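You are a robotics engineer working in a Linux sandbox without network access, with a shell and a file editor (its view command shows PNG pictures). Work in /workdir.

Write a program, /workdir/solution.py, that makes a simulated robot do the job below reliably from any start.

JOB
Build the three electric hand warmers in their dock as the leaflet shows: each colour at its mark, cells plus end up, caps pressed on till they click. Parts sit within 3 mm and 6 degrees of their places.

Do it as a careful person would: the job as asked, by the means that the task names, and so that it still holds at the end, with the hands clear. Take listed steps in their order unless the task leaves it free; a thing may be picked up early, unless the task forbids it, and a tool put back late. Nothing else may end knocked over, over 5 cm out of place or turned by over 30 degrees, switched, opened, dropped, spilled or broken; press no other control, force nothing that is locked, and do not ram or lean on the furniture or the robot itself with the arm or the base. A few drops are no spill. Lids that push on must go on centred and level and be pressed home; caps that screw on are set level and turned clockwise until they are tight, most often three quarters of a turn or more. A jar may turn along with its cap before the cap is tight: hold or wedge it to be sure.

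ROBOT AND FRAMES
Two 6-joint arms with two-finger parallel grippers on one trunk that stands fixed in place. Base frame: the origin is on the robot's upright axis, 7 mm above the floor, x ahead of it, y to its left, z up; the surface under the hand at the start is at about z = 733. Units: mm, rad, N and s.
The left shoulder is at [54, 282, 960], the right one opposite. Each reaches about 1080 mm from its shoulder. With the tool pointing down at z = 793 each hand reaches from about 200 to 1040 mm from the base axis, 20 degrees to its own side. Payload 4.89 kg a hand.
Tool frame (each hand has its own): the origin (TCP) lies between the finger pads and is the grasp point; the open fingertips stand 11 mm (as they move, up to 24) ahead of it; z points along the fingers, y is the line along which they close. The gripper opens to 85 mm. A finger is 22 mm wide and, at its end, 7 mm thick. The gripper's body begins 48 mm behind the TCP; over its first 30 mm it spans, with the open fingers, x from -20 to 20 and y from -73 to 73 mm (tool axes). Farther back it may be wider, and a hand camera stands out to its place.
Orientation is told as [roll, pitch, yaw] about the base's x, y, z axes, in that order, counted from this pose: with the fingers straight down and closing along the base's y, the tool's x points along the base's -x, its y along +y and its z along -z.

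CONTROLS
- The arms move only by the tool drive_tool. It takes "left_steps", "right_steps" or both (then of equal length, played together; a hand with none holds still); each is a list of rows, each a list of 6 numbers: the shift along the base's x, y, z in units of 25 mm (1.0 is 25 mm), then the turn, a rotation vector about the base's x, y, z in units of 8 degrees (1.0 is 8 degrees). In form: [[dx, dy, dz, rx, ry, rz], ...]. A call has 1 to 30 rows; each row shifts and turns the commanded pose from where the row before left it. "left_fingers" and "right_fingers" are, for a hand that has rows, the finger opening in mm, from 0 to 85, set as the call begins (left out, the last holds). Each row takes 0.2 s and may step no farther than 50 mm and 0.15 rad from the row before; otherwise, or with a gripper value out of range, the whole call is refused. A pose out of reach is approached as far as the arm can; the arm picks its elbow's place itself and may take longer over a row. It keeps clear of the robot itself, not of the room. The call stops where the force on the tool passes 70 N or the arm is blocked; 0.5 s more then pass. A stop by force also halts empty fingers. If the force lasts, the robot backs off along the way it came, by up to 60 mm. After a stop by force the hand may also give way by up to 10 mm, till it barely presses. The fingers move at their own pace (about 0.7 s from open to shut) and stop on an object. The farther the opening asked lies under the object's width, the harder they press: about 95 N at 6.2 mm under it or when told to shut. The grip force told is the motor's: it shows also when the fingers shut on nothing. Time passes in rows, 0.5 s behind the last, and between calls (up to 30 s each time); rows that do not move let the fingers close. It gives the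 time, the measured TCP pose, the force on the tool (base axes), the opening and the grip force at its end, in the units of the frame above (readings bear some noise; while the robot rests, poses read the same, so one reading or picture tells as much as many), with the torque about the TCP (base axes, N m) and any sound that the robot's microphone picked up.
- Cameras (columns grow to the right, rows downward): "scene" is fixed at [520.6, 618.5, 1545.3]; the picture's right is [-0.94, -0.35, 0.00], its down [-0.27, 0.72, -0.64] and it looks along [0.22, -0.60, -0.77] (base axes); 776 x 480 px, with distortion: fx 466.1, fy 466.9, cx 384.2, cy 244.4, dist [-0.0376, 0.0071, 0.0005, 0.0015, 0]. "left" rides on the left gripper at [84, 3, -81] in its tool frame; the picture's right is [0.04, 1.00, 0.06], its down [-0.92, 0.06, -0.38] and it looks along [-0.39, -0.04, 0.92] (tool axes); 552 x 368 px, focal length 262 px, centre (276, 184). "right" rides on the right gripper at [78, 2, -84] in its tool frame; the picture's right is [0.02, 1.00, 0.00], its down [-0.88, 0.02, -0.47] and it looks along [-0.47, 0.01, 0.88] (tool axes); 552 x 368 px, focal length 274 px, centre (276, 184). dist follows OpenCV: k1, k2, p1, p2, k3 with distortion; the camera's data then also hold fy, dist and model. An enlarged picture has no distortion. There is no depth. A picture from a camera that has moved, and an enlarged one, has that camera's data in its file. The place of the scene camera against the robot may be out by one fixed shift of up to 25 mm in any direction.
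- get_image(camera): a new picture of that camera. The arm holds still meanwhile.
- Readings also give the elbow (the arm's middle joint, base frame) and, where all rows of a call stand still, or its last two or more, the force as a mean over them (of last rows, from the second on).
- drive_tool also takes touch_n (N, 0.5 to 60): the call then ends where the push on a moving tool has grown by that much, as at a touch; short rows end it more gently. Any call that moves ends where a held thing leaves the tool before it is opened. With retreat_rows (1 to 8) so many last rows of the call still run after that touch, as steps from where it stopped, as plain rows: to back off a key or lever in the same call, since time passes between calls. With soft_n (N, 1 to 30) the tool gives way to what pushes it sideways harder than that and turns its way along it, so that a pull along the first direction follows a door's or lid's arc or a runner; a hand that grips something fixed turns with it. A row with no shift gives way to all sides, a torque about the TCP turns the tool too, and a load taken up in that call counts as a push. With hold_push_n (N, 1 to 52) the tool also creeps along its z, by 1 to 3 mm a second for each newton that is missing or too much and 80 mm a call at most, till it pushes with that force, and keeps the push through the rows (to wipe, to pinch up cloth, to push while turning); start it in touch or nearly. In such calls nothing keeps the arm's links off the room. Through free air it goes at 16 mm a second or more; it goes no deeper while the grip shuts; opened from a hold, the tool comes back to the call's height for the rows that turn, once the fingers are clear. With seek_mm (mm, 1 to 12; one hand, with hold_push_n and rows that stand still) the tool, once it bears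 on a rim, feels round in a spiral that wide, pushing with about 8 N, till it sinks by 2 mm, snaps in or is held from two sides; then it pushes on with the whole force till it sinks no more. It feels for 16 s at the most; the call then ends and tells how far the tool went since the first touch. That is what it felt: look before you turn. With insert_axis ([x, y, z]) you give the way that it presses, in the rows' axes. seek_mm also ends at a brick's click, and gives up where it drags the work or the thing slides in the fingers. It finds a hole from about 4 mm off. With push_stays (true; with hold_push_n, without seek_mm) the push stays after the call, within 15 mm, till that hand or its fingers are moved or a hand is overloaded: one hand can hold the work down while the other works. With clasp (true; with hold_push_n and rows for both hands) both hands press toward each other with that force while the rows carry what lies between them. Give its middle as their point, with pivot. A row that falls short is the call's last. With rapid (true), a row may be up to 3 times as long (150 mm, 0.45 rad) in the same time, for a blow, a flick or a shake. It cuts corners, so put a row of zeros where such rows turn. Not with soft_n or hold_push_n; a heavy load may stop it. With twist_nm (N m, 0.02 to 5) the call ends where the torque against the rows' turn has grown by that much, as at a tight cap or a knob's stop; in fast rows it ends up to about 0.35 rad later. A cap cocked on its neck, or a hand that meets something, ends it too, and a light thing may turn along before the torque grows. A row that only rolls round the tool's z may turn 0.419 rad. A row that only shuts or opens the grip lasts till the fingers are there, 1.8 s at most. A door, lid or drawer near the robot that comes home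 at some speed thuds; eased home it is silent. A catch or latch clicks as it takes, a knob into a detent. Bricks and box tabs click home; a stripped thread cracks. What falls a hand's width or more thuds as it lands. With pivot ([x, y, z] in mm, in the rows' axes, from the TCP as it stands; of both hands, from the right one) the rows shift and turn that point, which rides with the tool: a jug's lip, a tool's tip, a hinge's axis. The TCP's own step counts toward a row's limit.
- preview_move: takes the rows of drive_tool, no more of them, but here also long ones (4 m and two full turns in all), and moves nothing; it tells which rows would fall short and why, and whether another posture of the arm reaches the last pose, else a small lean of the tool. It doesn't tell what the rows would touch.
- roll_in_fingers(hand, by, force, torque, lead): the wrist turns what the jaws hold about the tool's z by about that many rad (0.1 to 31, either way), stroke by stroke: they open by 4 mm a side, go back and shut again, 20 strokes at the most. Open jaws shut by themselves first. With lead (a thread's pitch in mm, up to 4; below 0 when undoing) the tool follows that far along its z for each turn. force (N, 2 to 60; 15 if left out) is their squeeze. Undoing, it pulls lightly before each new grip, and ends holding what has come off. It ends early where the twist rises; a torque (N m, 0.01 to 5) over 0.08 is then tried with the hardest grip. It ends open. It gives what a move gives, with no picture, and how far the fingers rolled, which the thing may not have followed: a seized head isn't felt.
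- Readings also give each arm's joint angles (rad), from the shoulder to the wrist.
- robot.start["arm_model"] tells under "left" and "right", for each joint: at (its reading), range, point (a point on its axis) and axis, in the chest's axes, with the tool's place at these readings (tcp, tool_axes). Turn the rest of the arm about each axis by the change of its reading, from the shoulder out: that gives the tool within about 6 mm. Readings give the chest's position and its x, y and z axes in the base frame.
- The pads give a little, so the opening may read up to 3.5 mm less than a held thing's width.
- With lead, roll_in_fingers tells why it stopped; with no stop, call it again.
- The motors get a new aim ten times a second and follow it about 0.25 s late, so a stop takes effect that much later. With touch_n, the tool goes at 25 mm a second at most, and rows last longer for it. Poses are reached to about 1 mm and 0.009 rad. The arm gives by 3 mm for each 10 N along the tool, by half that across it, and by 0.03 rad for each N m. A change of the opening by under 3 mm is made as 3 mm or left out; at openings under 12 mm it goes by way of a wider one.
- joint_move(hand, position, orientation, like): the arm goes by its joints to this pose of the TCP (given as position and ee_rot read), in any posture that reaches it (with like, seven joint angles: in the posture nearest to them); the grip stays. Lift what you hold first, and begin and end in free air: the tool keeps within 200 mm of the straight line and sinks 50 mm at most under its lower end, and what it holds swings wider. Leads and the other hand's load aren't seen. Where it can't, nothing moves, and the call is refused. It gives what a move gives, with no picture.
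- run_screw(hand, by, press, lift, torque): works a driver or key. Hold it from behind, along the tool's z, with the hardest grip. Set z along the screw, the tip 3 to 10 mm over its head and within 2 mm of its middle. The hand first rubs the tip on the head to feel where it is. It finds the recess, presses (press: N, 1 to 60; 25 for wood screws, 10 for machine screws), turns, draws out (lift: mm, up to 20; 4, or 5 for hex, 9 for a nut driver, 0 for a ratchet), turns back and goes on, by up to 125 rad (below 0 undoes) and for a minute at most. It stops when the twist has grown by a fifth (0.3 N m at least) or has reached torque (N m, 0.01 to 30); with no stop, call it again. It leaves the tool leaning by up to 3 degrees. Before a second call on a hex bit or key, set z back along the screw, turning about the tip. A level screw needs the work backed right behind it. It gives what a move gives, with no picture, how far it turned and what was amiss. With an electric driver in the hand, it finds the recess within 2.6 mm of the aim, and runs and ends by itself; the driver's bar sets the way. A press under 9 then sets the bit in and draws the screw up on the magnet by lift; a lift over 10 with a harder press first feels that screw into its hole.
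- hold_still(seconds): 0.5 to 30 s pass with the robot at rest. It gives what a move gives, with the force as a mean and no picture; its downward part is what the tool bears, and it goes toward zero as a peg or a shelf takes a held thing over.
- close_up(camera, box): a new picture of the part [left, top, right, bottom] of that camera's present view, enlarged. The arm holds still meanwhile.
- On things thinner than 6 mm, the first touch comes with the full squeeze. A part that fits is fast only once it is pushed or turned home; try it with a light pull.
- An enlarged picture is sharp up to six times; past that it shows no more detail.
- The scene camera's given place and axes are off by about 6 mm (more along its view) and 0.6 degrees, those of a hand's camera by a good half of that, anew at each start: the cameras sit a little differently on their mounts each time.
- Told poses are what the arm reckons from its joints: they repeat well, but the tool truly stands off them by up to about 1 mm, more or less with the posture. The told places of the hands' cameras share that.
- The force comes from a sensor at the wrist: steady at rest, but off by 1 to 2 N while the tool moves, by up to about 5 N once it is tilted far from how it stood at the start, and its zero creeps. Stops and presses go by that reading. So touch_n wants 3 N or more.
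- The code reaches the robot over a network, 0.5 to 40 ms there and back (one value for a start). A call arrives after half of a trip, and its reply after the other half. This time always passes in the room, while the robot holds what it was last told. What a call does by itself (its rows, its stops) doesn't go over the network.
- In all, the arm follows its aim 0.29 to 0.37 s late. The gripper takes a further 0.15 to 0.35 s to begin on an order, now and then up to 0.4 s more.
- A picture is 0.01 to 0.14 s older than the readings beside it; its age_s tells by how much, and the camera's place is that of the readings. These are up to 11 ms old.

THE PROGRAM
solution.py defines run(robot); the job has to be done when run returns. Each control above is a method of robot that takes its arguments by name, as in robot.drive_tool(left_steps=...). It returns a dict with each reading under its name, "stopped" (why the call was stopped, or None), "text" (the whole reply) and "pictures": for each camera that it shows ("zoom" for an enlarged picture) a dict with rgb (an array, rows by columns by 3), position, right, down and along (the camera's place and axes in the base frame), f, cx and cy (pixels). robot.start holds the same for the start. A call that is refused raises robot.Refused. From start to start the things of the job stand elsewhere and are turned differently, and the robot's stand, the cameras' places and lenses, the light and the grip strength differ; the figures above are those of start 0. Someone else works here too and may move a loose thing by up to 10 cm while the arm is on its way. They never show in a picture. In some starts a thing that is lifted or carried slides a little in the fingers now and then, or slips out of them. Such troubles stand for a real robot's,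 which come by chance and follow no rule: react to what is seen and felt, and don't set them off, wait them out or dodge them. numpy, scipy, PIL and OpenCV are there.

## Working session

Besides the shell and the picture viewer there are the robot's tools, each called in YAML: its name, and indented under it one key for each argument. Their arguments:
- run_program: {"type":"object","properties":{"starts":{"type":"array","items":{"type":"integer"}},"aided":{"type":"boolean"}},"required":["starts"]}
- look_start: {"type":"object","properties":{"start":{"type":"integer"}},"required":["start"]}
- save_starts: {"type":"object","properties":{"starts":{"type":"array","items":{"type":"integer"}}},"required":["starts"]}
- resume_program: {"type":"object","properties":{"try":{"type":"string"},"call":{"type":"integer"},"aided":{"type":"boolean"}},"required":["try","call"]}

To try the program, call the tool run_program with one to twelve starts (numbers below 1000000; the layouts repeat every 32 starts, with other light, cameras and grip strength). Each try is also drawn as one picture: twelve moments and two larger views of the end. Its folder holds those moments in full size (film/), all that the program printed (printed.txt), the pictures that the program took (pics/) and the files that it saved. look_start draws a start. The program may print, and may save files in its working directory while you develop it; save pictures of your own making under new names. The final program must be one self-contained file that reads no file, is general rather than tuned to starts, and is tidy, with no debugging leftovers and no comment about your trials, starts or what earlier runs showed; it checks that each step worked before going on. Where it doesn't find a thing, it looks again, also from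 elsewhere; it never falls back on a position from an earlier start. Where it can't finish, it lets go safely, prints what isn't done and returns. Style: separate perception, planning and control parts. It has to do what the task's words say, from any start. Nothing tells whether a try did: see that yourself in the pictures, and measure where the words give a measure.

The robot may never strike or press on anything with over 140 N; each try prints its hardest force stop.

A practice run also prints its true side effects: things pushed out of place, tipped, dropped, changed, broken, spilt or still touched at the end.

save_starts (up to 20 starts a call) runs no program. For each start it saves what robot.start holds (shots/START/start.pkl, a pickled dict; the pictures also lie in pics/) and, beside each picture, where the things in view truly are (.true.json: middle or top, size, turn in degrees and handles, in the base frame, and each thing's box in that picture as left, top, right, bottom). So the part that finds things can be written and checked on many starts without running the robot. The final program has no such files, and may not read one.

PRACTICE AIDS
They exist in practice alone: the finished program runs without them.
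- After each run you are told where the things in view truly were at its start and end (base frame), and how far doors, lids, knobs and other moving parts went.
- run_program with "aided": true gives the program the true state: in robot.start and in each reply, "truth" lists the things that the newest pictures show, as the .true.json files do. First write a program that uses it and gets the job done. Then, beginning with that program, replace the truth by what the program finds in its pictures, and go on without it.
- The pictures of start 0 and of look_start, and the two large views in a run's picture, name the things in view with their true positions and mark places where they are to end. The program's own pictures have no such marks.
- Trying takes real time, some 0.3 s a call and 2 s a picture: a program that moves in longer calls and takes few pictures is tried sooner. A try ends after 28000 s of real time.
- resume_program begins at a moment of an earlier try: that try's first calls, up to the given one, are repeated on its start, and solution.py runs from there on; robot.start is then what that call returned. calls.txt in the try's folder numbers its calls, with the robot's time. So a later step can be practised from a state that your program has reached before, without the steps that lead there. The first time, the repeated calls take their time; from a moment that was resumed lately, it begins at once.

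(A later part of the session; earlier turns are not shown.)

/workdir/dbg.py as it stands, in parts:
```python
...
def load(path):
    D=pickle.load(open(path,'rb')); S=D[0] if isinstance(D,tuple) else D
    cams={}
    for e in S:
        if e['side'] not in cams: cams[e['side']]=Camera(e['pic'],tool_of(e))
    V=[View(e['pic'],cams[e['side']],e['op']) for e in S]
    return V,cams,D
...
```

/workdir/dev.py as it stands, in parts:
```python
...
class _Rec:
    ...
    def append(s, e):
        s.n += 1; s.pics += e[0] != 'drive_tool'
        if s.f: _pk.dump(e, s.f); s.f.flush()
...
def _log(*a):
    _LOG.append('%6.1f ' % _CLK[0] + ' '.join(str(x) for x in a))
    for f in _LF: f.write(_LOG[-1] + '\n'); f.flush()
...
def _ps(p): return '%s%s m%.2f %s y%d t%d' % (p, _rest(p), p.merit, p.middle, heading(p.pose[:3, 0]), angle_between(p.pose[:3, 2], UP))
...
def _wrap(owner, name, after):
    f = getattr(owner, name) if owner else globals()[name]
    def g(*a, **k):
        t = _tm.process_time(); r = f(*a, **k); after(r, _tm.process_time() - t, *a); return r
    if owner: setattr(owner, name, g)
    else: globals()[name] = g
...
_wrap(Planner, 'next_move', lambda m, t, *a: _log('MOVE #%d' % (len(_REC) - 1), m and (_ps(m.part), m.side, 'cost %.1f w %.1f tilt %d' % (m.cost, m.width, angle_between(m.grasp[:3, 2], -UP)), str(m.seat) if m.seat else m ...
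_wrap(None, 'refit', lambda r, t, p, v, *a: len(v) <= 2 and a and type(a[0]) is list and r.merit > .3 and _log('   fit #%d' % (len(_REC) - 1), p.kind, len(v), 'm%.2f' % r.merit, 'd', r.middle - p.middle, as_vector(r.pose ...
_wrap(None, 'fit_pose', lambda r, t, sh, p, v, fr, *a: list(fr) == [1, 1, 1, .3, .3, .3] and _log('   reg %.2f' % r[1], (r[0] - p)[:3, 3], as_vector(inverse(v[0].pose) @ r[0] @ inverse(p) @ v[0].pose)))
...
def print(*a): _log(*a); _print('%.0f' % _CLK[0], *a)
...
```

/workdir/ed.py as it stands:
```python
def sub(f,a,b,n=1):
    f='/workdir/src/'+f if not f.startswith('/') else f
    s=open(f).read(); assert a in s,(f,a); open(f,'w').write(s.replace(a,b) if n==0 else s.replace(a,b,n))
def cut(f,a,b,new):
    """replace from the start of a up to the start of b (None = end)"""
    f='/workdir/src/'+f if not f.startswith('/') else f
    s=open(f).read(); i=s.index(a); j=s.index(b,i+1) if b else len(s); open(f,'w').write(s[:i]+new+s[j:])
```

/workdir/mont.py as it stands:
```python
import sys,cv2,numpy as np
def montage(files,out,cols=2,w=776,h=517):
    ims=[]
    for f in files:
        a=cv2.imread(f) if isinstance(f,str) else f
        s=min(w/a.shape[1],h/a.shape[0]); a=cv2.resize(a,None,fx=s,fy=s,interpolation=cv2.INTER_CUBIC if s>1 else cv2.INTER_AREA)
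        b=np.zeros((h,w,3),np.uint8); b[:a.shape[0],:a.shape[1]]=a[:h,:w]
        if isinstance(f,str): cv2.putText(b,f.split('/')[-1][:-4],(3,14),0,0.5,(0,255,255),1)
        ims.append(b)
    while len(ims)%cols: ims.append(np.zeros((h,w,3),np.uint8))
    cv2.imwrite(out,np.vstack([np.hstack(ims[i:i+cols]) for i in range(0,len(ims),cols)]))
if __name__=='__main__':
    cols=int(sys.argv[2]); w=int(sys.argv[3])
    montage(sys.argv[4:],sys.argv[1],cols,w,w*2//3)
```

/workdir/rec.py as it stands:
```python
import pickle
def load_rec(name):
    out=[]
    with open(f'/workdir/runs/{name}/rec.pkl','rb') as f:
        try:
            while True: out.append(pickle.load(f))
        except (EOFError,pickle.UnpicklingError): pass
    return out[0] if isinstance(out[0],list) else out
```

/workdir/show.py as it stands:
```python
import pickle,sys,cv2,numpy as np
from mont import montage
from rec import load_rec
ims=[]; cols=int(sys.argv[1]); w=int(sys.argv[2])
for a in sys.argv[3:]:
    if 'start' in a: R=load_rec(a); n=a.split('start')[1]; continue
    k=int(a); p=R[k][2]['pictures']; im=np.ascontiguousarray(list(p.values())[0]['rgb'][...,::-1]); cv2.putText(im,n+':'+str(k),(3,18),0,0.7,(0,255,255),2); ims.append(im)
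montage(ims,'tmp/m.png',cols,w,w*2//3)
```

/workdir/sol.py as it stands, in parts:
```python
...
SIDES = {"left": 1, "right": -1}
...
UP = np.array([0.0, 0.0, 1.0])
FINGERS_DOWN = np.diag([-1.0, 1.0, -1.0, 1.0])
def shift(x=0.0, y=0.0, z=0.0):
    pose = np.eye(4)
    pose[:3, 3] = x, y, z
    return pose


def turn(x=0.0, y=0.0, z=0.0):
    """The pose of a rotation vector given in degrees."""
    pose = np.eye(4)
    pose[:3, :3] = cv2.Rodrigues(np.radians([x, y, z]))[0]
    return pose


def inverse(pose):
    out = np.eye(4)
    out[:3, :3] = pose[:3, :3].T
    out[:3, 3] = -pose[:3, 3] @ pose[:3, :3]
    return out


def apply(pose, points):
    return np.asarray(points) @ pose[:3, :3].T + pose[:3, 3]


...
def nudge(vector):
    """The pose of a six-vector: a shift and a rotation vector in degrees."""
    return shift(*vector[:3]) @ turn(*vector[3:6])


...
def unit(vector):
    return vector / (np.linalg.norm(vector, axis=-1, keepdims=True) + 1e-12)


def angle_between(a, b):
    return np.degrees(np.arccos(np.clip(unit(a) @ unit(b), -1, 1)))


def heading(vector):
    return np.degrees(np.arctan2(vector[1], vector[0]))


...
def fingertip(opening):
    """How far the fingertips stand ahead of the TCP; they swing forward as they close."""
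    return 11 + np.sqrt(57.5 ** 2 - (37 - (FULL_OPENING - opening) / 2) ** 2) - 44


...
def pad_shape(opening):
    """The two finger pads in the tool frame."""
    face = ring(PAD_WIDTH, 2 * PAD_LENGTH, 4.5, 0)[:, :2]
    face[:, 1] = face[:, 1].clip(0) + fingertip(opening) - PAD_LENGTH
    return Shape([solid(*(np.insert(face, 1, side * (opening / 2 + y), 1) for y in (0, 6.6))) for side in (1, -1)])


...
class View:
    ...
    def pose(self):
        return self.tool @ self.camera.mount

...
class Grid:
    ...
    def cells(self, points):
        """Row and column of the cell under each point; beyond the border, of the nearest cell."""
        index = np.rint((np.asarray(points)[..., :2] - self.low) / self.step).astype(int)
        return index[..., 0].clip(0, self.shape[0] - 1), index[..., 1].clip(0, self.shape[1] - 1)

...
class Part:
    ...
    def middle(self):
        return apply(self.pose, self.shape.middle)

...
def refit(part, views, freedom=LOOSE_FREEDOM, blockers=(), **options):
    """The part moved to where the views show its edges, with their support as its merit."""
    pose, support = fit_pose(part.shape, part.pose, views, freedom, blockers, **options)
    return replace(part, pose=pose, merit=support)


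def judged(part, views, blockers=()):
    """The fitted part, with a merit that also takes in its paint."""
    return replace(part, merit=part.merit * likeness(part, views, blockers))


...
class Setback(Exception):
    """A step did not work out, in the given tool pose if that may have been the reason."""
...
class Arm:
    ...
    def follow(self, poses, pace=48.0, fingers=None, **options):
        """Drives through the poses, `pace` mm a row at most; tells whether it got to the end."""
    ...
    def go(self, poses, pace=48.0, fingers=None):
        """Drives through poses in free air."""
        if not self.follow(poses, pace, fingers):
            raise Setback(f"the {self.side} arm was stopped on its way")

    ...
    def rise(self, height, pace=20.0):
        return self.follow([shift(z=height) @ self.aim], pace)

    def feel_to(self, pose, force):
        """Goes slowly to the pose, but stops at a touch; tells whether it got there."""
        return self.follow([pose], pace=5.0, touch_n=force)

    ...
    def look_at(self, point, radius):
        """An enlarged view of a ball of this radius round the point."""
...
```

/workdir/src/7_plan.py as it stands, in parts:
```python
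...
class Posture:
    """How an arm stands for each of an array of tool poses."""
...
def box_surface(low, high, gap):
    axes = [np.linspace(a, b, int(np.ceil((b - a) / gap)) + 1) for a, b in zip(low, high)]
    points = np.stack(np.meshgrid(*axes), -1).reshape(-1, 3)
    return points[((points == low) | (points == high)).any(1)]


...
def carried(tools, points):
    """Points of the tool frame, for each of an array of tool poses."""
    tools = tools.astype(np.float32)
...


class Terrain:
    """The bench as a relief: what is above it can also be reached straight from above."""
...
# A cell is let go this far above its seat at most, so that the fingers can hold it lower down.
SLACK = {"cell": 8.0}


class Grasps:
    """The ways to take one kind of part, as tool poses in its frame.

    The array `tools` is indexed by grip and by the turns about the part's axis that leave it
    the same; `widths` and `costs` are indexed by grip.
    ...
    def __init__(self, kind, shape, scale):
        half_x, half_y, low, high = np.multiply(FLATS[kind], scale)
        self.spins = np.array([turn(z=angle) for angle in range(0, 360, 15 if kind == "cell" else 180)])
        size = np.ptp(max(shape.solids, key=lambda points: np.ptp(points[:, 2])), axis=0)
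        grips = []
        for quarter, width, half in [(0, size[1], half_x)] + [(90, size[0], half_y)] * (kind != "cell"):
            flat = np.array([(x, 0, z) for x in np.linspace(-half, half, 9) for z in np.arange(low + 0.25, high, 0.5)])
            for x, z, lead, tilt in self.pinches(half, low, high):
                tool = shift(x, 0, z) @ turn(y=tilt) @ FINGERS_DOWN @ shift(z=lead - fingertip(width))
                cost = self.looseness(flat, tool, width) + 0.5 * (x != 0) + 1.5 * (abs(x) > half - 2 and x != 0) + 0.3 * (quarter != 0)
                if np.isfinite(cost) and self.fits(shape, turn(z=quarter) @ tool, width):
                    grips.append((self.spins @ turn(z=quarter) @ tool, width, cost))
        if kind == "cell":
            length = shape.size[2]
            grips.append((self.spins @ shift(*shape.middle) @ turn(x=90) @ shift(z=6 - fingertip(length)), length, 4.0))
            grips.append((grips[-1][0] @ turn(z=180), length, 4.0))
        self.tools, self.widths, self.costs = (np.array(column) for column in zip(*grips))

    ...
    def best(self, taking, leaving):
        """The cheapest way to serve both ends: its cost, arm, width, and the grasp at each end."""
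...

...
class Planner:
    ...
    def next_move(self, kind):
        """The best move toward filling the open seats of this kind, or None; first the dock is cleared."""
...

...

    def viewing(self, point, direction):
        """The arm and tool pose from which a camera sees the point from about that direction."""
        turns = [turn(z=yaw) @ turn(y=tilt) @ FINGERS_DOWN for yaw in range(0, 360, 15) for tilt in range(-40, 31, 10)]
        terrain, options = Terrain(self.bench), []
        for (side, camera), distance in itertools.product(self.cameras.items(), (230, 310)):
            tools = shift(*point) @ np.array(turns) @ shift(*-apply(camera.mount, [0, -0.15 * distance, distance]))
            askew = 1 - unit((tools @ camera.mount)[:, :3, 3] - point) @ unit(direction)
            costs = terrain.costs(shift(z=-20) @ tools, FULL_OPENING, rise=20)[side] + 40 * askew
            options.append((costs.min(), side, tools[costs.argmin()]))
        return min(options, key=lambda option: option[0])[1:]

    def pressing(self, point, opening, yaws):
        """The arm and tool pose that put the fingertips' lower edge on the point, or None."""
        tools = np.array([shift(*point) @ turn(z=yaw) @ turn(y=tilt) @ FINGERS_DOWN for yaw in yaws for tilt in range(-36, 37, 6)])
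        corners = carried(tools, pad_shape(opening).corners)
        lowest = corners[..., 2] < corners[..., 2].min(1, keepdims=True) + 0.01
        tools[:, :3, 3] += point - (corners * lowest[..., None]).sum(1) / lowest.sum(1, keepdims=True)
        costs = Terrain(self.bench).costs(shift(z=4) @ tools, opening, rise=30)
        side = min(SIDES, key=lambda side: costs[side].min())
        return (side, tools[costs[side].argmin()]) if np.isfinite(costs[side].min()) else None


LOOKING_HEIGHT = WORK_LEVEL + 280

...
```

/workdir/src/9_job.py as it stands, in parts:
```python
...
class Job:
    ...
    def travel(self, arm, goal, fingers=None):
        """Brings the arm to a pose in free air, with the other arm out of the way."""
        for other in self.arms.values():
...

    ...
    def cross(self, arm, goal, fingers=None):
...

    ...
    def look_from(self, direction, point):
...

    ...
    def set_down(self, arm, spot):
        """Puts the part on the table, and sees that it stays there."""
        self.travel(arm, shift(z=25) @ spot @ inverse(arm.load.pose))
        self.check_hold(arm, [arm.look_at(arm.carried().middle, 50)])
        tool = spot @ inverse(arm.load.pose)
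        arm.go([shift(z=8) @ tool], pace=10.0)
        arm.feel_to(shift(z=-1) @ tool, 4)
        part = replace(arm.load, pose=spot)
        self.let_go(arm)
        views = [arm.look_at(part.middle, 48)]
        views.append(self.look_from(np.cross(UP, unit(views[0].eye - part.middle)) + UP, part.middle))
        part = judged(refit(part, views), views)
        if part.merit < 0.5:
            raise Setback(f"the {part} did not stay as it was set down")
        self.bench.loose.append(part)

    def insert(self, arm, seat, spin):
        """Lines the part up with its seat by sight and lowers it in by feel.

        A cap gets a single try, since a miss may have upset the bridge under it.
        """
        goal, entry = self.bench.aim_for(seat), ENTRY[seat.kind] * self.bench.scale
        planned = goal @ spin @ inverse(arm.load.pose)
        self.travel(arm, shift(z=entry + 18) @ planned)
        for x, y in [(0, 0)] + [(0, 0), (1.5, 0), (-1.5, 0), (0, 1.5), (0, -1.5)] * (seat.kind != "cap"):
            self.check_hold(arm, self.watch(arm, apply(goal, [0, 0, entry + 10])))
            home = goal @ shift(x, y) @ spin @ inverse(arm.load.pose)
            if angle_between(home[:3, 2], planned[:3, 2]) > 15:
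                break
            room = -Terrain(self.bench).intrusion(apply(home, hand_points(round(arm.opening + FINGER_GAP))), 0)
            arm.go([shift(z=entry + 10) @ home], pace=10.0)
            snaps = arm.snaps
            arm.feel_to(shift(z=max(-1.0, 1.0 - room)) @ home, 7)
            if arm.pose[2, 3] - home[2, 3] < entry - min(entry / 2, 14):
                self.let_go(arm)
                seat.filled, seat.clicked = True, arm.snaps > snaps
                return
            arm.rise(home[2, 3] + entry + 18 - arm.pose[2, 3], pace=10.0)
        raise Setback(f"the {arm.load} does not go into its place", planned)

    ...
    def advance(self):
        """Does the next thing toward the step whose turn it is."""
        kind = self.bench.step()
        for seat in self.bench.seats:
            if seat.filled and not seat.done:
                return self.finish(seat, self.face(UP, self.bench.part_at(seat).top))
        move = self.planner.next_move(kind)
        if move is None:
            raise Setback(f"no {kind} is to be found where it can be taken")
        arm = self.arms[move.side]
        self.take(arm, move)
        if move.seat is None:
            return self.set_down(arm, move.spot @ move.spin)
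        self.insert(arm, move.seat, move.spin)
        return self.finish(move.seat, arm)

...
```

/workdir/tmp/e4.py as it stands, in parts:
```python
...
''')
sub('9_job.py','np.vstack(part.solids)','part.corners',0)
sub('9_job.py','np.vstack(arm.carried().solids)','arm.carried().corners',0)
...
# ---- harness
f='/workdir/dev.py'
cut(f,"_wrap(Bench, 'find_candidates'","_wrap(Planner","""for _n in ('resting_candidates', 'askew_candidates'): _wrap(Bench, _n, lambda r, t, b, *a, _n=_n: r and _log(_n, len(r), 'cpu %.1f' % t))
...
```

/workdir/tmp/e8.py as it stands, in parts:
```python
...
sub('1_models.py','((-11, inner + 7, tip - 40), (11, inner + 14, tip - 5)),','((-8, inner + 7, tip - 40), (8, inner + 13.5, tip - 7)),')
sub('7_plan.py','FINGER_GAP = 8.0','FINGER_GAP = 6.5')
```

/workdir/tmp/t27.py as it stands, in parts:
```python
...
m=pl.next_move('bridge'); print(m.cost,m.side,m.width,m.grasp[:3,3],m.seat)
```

resume_program:
  try: "013_start32"
  call: 290

```text
start 32: the program ran to its end; ended at 484 s after 81 calls; force stops 0; side effects: purple shell is still touched; picture: runs/016_start32/film.png
truly, at the start (base frame, mm): pink heater core middle [903.0, 325.0, 772.0], turned 75.0 degrees; pink metal shell middle [904.0, 400.0, 763.0], turned -44.0 degrees; rechargeable cell middle [986.0, -191.0, 764.0], turned -7.0 degrees; rechargeable cell middle [951.0, -243.0, 770.0], turned -25.0 degrees; contact bridge middle [696.0, -243.0, 740.0], turned -119.0 degrees; teal heater core middle [833.0, 225.0, 769.0], turned -72.0 degrees; teal metal shell middle [719.0, 414.0, 760.0], turned 5.0 degrees; rechargeable cell middle [948.0, -366.0, 770.0], turned -173.0 degrees; rechargeable cell middle [854.0, -199.0, 770.0], turned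 37.0 degrees; contact bridge middle [691.0, -333.0, 740.0], turned 39.0 degrees; purple heater core middle [890.0, 227.0, 769.0], turned 34.0 degrees; purple metal shell middle [853.0, 379.0, 760.0], turned 11.0 degrees; rechargeable cell middle [836.0, -252.0, 770.0], turned 92.0 degrees; rechargeable cell middle [822.0, -367.0, 770.0], turned -13.0 degrees; contact bridge middle [797.0, -329.0, 746.0], turned -123.0 degrees; pink warmer cap middle [830.0, 290.0, 755.0], turned -106.0 degrees
truly, at the end (base frame, mm): pink heater core middle [907.0, 81.0, 777.0], turned -141.0 degrees; pink metal shell middle [904.0, 400.0, 763.0], turned -44.0 degrees; rechargeable cell middle [986.0, -191.0, 764.0], turned -7.0 degrees; rechargeable cell middle [951.0, -243.0, 770.0], turned -25.0 degrees; contact bridge middle [696.0, -243.0, 740.0], turned -119.0 degrees; teal heater core middle [844.0, 31.0, 777.0], turned 39.0 degrees; teal metal shell middle [719.0, 414.0, 760.0], turned 5.0 degrees; rechargeable cell middle [948.0, -366.0, 770.0], turned -173.0 degrees; rechargeable cell middle [854.0, -199.0, 770.0], turned 37.0 degrees; contact bridge middle [691.0, -333.0, 740.0], turned 39.0 degrees; purple heater core middle [781.0, -20.0, 777.0], turned 39.0 degrees; purple metal shell middle [783.0, -19.0, 838.0], turned 39.0 degrees; rechargeable cell middle [836.0, -252.0, 770.0], turned 92.0 degrees; rechargeable cell middle [822.0, -367.0, 770.0], turned -13.0 degrees; contact bridge middle [797.0, -329.0, 746.0], turned -123.0 degrees; pink warmer cap middle [830.0, 290.0, 755.0], turned -106.0 degrees
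0 [('1:9', 1), ('1:9', 1), ('1:9', 1), ('1:9', 1), ('1:9', 1)]
0.8 [('1:9', 1), ('1:10', 0), ('1:10', 1), ('1:9', 1), ('0:0', 2)]
-0.8 [('1:9', 0), ('1:9', 1), ('1:9', 1), ('1:8', 0), ('0:1', 1)]
1.6 [('0:-1', 2), ('1:9', 1), ('1:9', 0), ('1:10', 1), ('0:1', 1)]
-1.6 [('1:9', 1), ('1:9', 1), ('1:9', 1), ('1:9', 1), ('1:8', 0)]
```

```bash
cd /workdir && python3 - <<'E'
from ed import *
sub('7_plan.py','''SLACK = {"cell": 8.0}
''','''SLACK = {"cell": 8.0}
# The ways in, as six-vectors from where a part meets its mate.  A shell fits its core closely, so it
# leans to hook one corner over that of the core, is drawn up against it, and only then set straight.
STRAIGHT_IN = ((0, 0, 9, 0, 0, 0), (0, 0, -4, 0, 0, 0))
CORNER_FIRST = ((2.5, 2.5, 10, -7, 4, 0), (2.5, 2.5, 1.5, -7, 4, 0), (-1.2, -1, 0.5, -7, 4, 0),
                (-1.2, -1, -4, -3, 2, 0), (0, 0, -9, 0, 0, 0))
''')
sub('7_plan.py','''    def viewing(self, point, direction):''','''    def way_in(self, side, kind, meeting, grasp, opening):
        """The tool poses that lead a part into its mate, leaning to the side that suits the arm best."""
        steps = np.array(CORNER_FIRST if kind == "shell" else STRAIGHT_IN)
        ways = np.array([[meeting @ nudge(step) @ grasp for step in steps * [x, y, 1, y, x, 1]]
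                         for x, y in itertools.product((1, -1), repeat=2)])
        costs = Terrain(self.bench).costs(ways[:, 1], opening, rise=10)[side].clip(0, 100)
        return ways[(costs + Posture(side, ways[:, 1]).stretch / 100).argmin()]

    def viewing(self, point, direction):''')
sub('9_job.py','''            home = goal @ shift(x, y) @ spin @ inverse(arm.load.pose)
''','''            grasp = spin @ inverse(arm.load.pose)
            home = goal @ shift(x, y) @ grasp
''')
sub('9_job.py','''            arm.go([shift(z=entry + 10) @ home], pace=10.0)
            snaps = arm.snaps
            arm.feel_to(shift(z=max(-1.0, 1.0 - room)) @ home, 7)
''','''            above, *way = self.planner.way_in(arm.side, seat.kind, goal @ shift(x, y, entry), grasp, arm.opening)
            arm.go([above], pace=10.0)
            snaps = arm.snaps
            if arm.follow(way, pace=2.5, touch_n=7):
                arm.feel_to(shift(z=max(-1.0, 1.0 - room)) @ home, 7)
''')
E
cat tmp/t27.py; ./py tmp/t27.py; grep -n "bridge" runs/012_start5/log.txt | cut -c1-160 | head -12; python3 - <<'E'
import cv2
from mont import montage
import glob
f=sorted(glob.glob('/workdir/runs/013_start42/pics/*zoom*.png')); print(len(f), f[-14:])
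montage([cv2.imread(x) for x in f[-12:]],'/workdir/tmp/m.png',4,390,260)
E
```

```text
from dbg import *
name='012_start5'; r=Run(name); b=restock(r,name,2,verbose=False); pl=Planner(b,{k:a.camera for k,a in r.arms.items()})
part=b.loose[0]; T=Terrain(b,but=part); g=pl.grasps['bridge']
print(apply(part.pose,box_corners(part.shape.low,part.shape.high))[::2])
for w in np.unique(g.widths):
    tools=(part.pose@g.tools[g.widths==w]).reshape(-1,4,4)
    pts=carried(tools,hand_points(round(w+8))); d=T.intrusion(pts,0); k=np.argsort(d)[:4]
    print(w,np.isfinite(Posture('right',tools).strain()).sum(),d[k],[(inverse(part.pose)@tools[i])[:3,3] for i in k])
m=pl.next_move('bridge'); print(m.cost,m.side,m.width,m.grasp[:3,3],m.seat)
[[ 735.07 -360.08  743.27]
 [ 755.21 -370.18  742.91]
 [ 715.8  -398.49  743.41]
 [ 735.94 -408.6   743.05]]
22.534045739884697 318 [-1.75 -1.75 -0.74 -0.42] [array([18.44,  0.  , 27.62]), array([18.44,  0.  , 27.62]), array([17.12,  0.  , 25.53]), array([21.3,  0. , 26.1])]
42.97632352079276 65 [-1.35  0.63  0.69  0.69] [array([  0.  , -17.03,  22.7 ]), array([ -0.  , -15.01,  21.43]), array([  0.  , -13.65,  22.68]), array([  0.  , -13.65,  22.68])]
17:   bridgeU m0.96 [ 781.6 -308.   756.4] y119 t0
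18:   bridgeU m0.94 [ 826.6 -401.2  756.6] y165 t0
19:   bridgeU m0.94 [ 735.4 -384.1  750.3] y-116 t0
43:   bridgeU m0.96 [ 781.7 -308.2  756. ] y119 t0
44:   bridgeU m0.94 [ 826.8 -401.4  756.2] y165 t0
45:   bridgeU m0.94 [ 735.5 -384.4  750.2] y-116 t0
197: 558.6 MOVE #455 ('bridgeU m0.96 [ 781.7 -308.2  756. ] y119 t0', 'right', 'cost 3.5 w 43.0 tilt 0', 'bridge of the purple warmer') cpu 0.2
198: 562.4    fit #457 bridge 1 m0.98 d [-0.1  0.4  0.4] [-0.  -0.  -0.1]
201: 570.8    fit #463 bridge 2 m0.84 d [-0.1  0.8 -1.1] [-0.1 -0.   0.2]
202: 570.8    fit #463 bridge 2 m0.84 d [-0.1  0.8 -1.1] [-0.1 -0.1  0.2]
205: 576.1    fit #469 bridge 2 m0.88 d [ 0.1 -0.3  0.6] [-0.1  0.6  0.5]
206: 576.1    fit #469 bridge 2 m0.88 d [ 0.1 -0.3 -6.4] [-0.1  0.6  0.5]
247 ['/workdir/runs/013_start42/pics/838_zoom.png', '/workdir/runs/013_start42/pics/840_zoom.png', '/workdir/runs/013_start42/pics/841_zoom.png', '/workdir/runs/013_start42/pics/843_zoom.png', '/workdir/runs/013_start42/pics/844_zoom.png', '/workdir/runs/013_start42/pics/845_zoom.png', '/workdir/runs/013_start42/pics/847_zoom.png', '/workdir/runs/013_start42/pics/848_zoom.png', '/workdir/runs/013_start42/pics/849_zoom.png', '/workdir/runs/013_start42/pics/851_zoom.png', '/workdir/runs/013_start42/pics/852_zoom.png', '/workdir/runs/013_start42/pics/853_zoom.png', '/workdir/runs/013_start42/pics/855_zoom.png', '/workdir/runs/013_start42/pics/857_zoom.png']Traceback (most recent call last):
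  File "/workdir/tmp/t27.py", line 9, in <module>
    m=pl.next_move('bridge'); print(m.cost,m.side,m.width,m.grasp[:3,3],m.seat)
                                    ^^^^^^
AttributeError: 'NoneType' object has no attribute 'cost'
```

View /workdir/tmp/m.png

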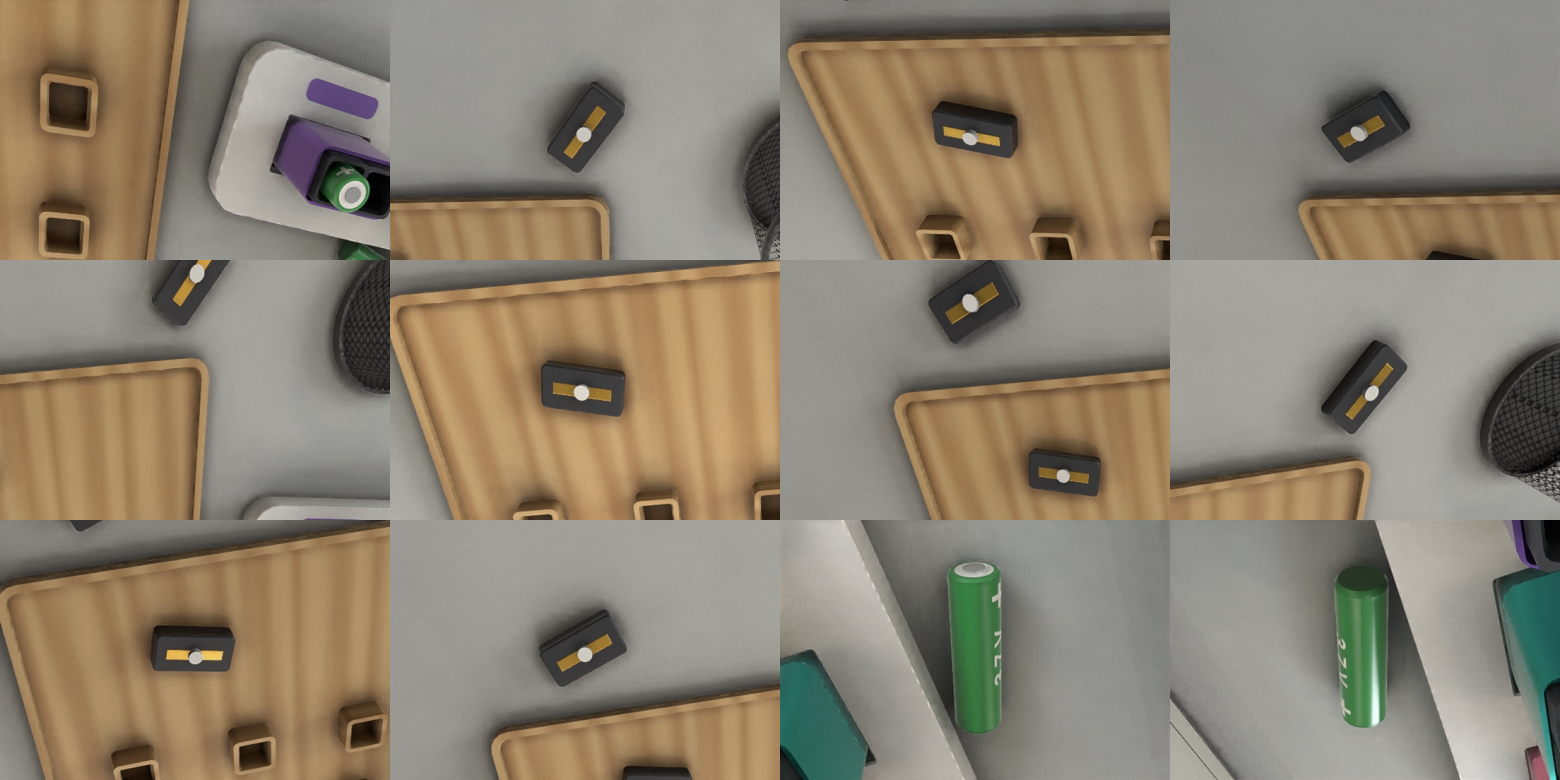

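```bash
cd /workdir && python3 - <<'E'
from ed import *
sub('7_plan.py','''            grips.append((self.spins @ shift(*shape.middle) @ turn(x=90) @ shift(z=6 - fingertip(length)), length, 4.0))
            grips.append((grips[-1][0] @ turn(z=180), length, 4.0))
''','''            ends = self.spins @ shift(*shape.middle) @ turn(x=90) @ shift(z=6 - fingertip(length))
            grips += [(ends @ shift(x) @ turn(z=roll), length, 4.0 + abs(x) / 10) for x in (0, -5, 5) for roll in (0, 180)]
''')
cut('7_plan.py','    def pressing(self','LOOKING_HEIGHT =','''    def pressing(self, point, opening, yaws, pull=0 * UP):
        """The arm and tool pose that put the fingertips' lower edge on the point, free for a pull; or None."""
        tools = np.array([shift(*point) @ turn(z=yaw) @ turn(y=tilt) @ FINGERS_DOWN for yaw in yaws for tilt in range(-36, 37, 6)])
        corners = carried(tools, pad_shape(opening).corners)
        lowest = corners[..., 2] < corners[..., 2].min(1, keepdims=True) + 0.01
        tools[:, :3, 3] += point - (corners * lowest[..., None]).sum(1) / lowest.sum(1, keepdims=True)
        terrain = Terrain(self.bench)
        stages = [terrain.costs(shift(*share * pull + 4 * UP) @ tools, opening, rise=30) for share in (0, 0.5, 1)]
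        costs = {side: sum(stage[side] for stage in stages) for side in SIDES}
        side = min(SIDES, key=lambda side: costs[side].min())
        return (side, tools[costs[side].argmin()]) if np.isfinite(costs[side].min()) else None

    def pulls(self, part, length=45.0):
        """Level shifts that would give the part more room, the best first; a cell must not be set rolling."""
        terrain = Terrain(self.bench, but=part)
        level = np.abs(terrain.widened[0] - part.corners[:, 2].min()) < 3.5
        room = (ndimage.distance_transform_edt(level) - ndimage.distance_transform_edt(~level)) * terrain.grid.step
        outline = apply(part.pose, box_surface(part.shape.low, part.shape.high, 6))

        def room_after(pull):
            gaps = room[terrain.grid.cells(outline + np.linspace(0.2, 1, 5)[:, None, None] * pull)].clip(None, 40)
            return gaps.min(1).mean() + gaps.mean()

        angles = heading(part.pose[:3, 2]) + np.arange(0, 360, 180 if part.kind == "cell" else 20)
        pulls = [apply(turn(z=angle), [length, 0, 0]) for angle in angles]
        return sorted((pull for pull in pulls if room_after(pull) > room_after(0 * UP) + 2), key=room_after, reverse=True)

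    def next_drag(self, kind):
        """A low, hemmed-in part of this kind, a pull that frees it, and the arm and tool pose for that; or None."""
        for part in self.bench.loose:
            if part.kind == kind and part.merit > 0.6 and np.ptp(part.corners[:, 2]) < 40:
                for pull in self.pulls(part):
                    plan = self.pressing(np.r_[part.middle[:2], part.corners[:, 2].max()], 0.0, range(0, 360, 15), pull)
                    if plan:
                        return part, pull, *plan
        return None


''')
cut('9_job.py','''        views = [arm.look_at(part.middle, 48)]
        views.append(self.look_from(np.cross''','    def insert(','''        self.find_again(arm, [part])

    def draw_out(self, part, pull, side, tool):
        """Slides a part into the open under the shut fingertips."""
        arm = self.arms[side]
        self.travel(arm, shift(z=25) @ tool, 0.0)
        arm.go([shift(z=7) @ tool], pace=10.0)
        if not arm.follow([shift(z=-10) @ tool], pace=1.5, touch_n=4):
            arm.follow([shift(*pull) @ arm.aim], pace=3.0, hold_push_n=4, insert_axis=[0, 0, -1])
            arm.aim = arm.pose
        arm.rise(35, pace=8.0)
        self.bench.loose.remove(part)
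        self.find_again(arm, [replace(part, pose=shift(*share * pull) @ part.pose) for share in np.linspace(1, 0, 7)])

    def find_again(self, arm, guesses):
        """Sees where a part lies that the arm has just left."""
        place = guesses[0].middle
        views = [arm.look_at(place, 48)]
        views.append(self.look_from(np.cross(UP, unit(views[0].eye - place)) + UP, place))
        part = max((judged(refit(guess, views), views) for guess in guesses), key=lambda fit: fit.merit)
        if part.merit < 0.5:
            raise Setback(f"the {part} is not where it was put")
        self.bench.loose.append(part)

''')
sub('9_job.py','''        if move is None:
            raise Setback(f"no {kind} is to be found where it can be taken")
''','''        if move is None:
            drag = self.planner.next_drag(kind)
            if drag is None:
                raise Setback(f"no {kind} is to be found where it can be taken")
            return self.draw_out(*drag)
''')
sub('/workdir/dev.py',"_wrap(None, 'refit'","_wrap(Planner, 'next_drag', lambda m, t, *a: _log('DRAG #%d' % (len(_REC) - 1), m and (_ps(m[0]), m[1], m[2], 'tilt %d' % angle_between(m[3][:3, 2], -UP)), 'cpu %.1f' % t))\n_wrap(None, 'refit'")
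sub('/workdir/tmp/t27.py',"m=pl.next_move('bridge'); print(m.cost,m.side,m.width,m.grasp[:3,3],m.seat)","print(pl.next_drag('bridge'))")
E
./py tmp/t27.py | tail -4; for a in "32 1600 1625" "35 1660 1683" "36 1235 1258" "35 1860 1878" "32 1250 1277"; do set -- $a; echo == $a; ./lg 013_start$1 $2 $3 190 | tail -6; done
```

```text
       [   0.  ,    0.  ,    0.  ,    1.  ]]), colour='', merit=0.9291386509823644), array([-44.81,  -4.1 ,   0.  ]), 'right', array([[  -0.97,    0.26,    0.  ,  735.61],
       [   0.26,    0.97,    0.  , -384.37],
       [   0.  ,    0.  ,   -1.  ,  781.25],
       [   0.  ,    0.  ,    0.  ,    1.  ]]))
== 32 1600 1625
1612.0 reg 0.74 [-0.5 1.7 2.2] [ 0.6 -0.7 -2.4 -0.1 0. -0. ]
1612.0 fit #1248 bridge 2 m0.91 d [0.4 0.2 0.7] [ 0.2 -0.1 -0.1]
1612.0 fit #1248 bridge 2 m0.91 d [ 0.4 0.2 -6.3] [ 0.2 -0.1 -0.1]
1612.0 SEAT [0.3 0.2 0.7]
1612.0 MOVE #1248 ('bridgeU m0.92 [ 697.5 -243.5 740.4] y60 t0', 'left', 'cost 4.3 w 43.0 tilt 8', 'bridge of the pink warmer') cpu 0.1
1621.5 Setback: the bridge is no longer where it was.
== 35 1660 1683
1675.6 reg 0.62 [-0.6 0.4 0.6] [ 0.8 2.3 -0.9 0.1 -0.1 0.1]
1675.6 fit #1255 bridge 2 m0.81 d [-1.3 0.6 0.3] [-0.1 0.1 0.1]
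1675.6 fit #1255 bridge 2 m0.81 d [-1.3 0.6 -6.7] [-0.1 0.1 0.1]
1675.6 SEAT [-1.3 0.6 0.3]
1675.6 MOVE #1255 ('bridgeB m0.63 [ 775.4 -394.5 753.6] y-141 t96', 'right', 'cost 15.5 w 46.7 tilt 50', 'bridge of the purple warmer') cpu 1.0
1681.1 Setback: the bridge is no longer where it was.
== 36 1235 1258
1247.6 reg 0.75 [ 0.5 -0.9 0.6] [-1.9 -0.3 -0.5 -0. 0.1 0.2]
1247.6 fit #1008 bridge 2 m0.85 d [0.7 0.5 1. ] [ 0.2 -0.4 0.5]
1247.6 fit #1008 bridge 2 m0.85 d [ 0.7 0.5 -6. ] [ 0.3 -0.4 0.6]
1247.6 SEAT [0.7 0.5 1. ]
1247.6 MOVE #1008 ('bridgeU m0.94 [ 841.3 -219. 749.4] y135 t0', 'right', 'cost 5.0 w 46.2 tilt 16', 'bridge of the teal warmer') cpu 0.1
1255.9 Setback: the bridge is no longer where it was.
== 35 1860 1878
1873.5 reg 0.65 [-0.4 0.8 0.2] [-0.2 -1.3 0.2 -0.1 0.1 -0. ]
1873.5 fit #1398 cap 2 m0.58 d [ 0.7 -0.5 0. ] [ 0.4 0. -0.3]
1873.5 fit #1398 cap 2 m0.58 d [ 0.7 -0.5 -6.9] [ 0.4 0.1 -0.3]
1873.5 SEAT [ 0.7 -0.6 0. ]
1873.5 MOVE #1398 ('teal capU m0.78 [719.7 260.6 766.4] y114 t0', 'left', 'cost 2.2 w 31.0 tilt 8', 'cap of the teal warmer') cpu 0.2
1876.3 Setback: the teal cap is no longer where it was.
== 32 1250 1277
1260.0 fit #1004 cell 1 m0.96 d [ 0.4 -0.6 0.8] [ 0. -0.1 -0.1]
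1266.5 fit #1009 cell 1 m0.94 d [-0.6 -0.5 -0.1] [ 0.4 -0.4 -0.1]
1266.5 fit #1009 cell 1 m0.94 d [-0.2 -0.2 -1.3] [ 1.5 -1.5 -0. ]
1269.1 #1011 r [535.2 -43.8 766.4] F [ 1.3 0.1 -0.2] op 16.5 19.6 ["row 3 touch
1275.2 Setback: the cell did not stay as it was set down.
```

```bash
cd /workdir && for a in "32 1621" "35 1681" "36 1255" "35 1876" "32 1275"; do set -- $a; echo == $a; awk -v t=$2 '$2>=t-6 && $2<=t+1 && $4=="close_up"' runs/013_start$1/calls.txt | tail -2 | tr '\n' ' '; echo; awk -v t=$2 '/stock/ && $1>t {c++} c==1 && /^   [a-z]/' runs/013_start$1/log.txt | grep -v obst | cut -c1-80 | head -8; done; grep -n "no longer" runs/012_start[67]/log.txt
```

```text
== 32 1621
1251 1621.5 s close_up 
   bridgeU m0.92 [ 692.3 -333.4  740.2] y38 t0
   bridgeU m0.88 [ 671.7 -177.6  740. ] y64 t0
   teal capU m0.92 [711.6 312.5 753.4] y41 t0
   purple capU m0.82 [720.5 252.9 753.1] y59 t0
   pink capU m0.80 [830.4 290.1 753.5] y73 t0 
== 35 1681
1255 1675.6 s close_up 1257 1681.1 s close_up 
   bridgeU m0.94 [ 777.5 -397.1  750. ] y37 t0
   teal capU m0.78 [719.7 260.6 766.4] y114 t0
   pink capU m0.73 [588.4 314.  759.2] y2 t0
   purple capU m0.73 [635.2 204.7 759.6] y38 t0 
== 36 1255
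1011 1255.9 s close_up 
   bridgeU m0.92 [ 916.9 -277.1  748.9] y133 t1
   teal capU m0.80 [697.2 359.9 757.5] y140 t1
   purple capU m0.79 [735.8 278.7 758.6] y45 t1
   pink capU m0.74 [664.6 438.1 758.7] y-3 t1 
== 35 1876
1398 1873.6 s close_up 1400 1876.3 s close_up 
   teal capU m0.88 [775.5 231.6 766.2] y115 t0
   purple capU m0.73 [635.1 204.6 759.3] y38 t0 
== 32 1275
1014 1271.7 s close_up 1016 1275.2 s close_up 
   cellB m0.77 [529.  -61.4 742. ] y-44 t89
   bridgeU m0.94 [ 797.9 -329.6  745.9] y57 t0
   bridgeU m0.93 [ 697.4 -243.3  740.6] y60 t0
   bridgeU m0.89 [ 692.2 -333.6  739.9] y38 t0
   teal capU m0.91 [711.6 312.6 753.5] y41 t0
   purple capU m0.82 [720.4 253.  753.3] y59 t0
   pink capU m0.77 [830.1 290.2 753.7] y74 t0 
runs/012_start6/log.txt:80: 211.8 Setback: the purple shell is no longer where it was.
runs/012_start7/log.txt:89: 303.8 Setback: the teal shell is no longer where it was.
```

```bash
cd /workdir && grep -n "stock\|^   bridge" runs/013_start35/log.txt | tail -22 | cut -c1-90; ./lg 013_start32 1235 1277 200; python3 show.py 3 520 013_start32 1009 1014 1016 013_start35 1257
```

```text
148: 774.7 stock #634 13 of 13 111110000000000000 
156:   bridgeU m0.94 [ 716.4 -350.5  750.7] y46 t0
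157:   bridgeU m0.94 [ 777.1 -397.   750.4] y37 t0
158:   bridgeU m0.92 [ 737.7 -279.5  751.2] y124 t1
211:1044.5 stock #828 11 of 11 111111010000000000 
217:   bridgeU m0.93 [ 716.5 -350.5  750.3] y46 t0
218:   bridgeU m0.91 [ 738.  -279.5  750.6] y124 t1
219:   bridgeD m0.65 [1111.3 -112.1  800.5] y-67 t157
270:1279.3 stock #985 7 of 8 111111110110000000 
273:   bridgeU m0.96 [ 716.6 -350.4  750. ] y45 t0
274:   bridgeU m0.95 [ 738.  -279.3  750.4] y124 t0
305:1457.5 stock #1109 7 of 7 111111111110000000 
307:   bridgeU m0.95 [ 716.2 -350.5  750.7] y46 t0
308:   bridgeU m0.93 [ 737.6 -279.5  751. ] y124 t1
309:   bridgeD m0.56 [1113.  -111.7  799.3] y-75 t151
337:1632.7 stock #1227 6 of 6 111111111111000000 
338:   bridgeU m0.92 [793.9 -38.9 751. ] y105 t1
339:   bridgeU m0.89 [ 738.1 -279.3  750.2] y124 t1
340:   bridgeB m0.63 [ 775.4 -394.5  753.6] y-141 t96
370:1794.0 stock #1348 4 of 4 111111111111110000 
371:   bridgeU m0.94 [ 777.5 -397.1  750. ] y37 t0
419:1965.2 stock #1473 2 of 2 111111111111111100 
1246.5 stock #1001 7 of 7 111111011111000000 
1246.5 MOVE #1001 ('cellB m0.77 [ 637.8 -113. 742.1] y94 t89', 'right', 'cost 27.0 w 17.3 tilt 90', array([500.6, -77.4, 740.5])) cpu 3.3
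1260.0 fit #1004 cell 1 m0.96 d [ 0.4 -0.6 0.8] [ 0. -0.1 -0.1]
1266.5 fit #1009 cell 1 m0.94 d [-0.6 -0.5 -0.1] [ 0.4 -0.4 -0.1]
1266.5 fit #1009 cell 1 m0.94 d [-0.2 -0.2 -1.3] [ 1.5 -1.5 -0. ]
1269.1 #1011 r [535.2 -43.8 766.4] F [ 1.3 0.1 -0.2] op 16.5 19.6 ["row 3 touch
1275.2 Setback: the cell did not stay as it was set down.
```

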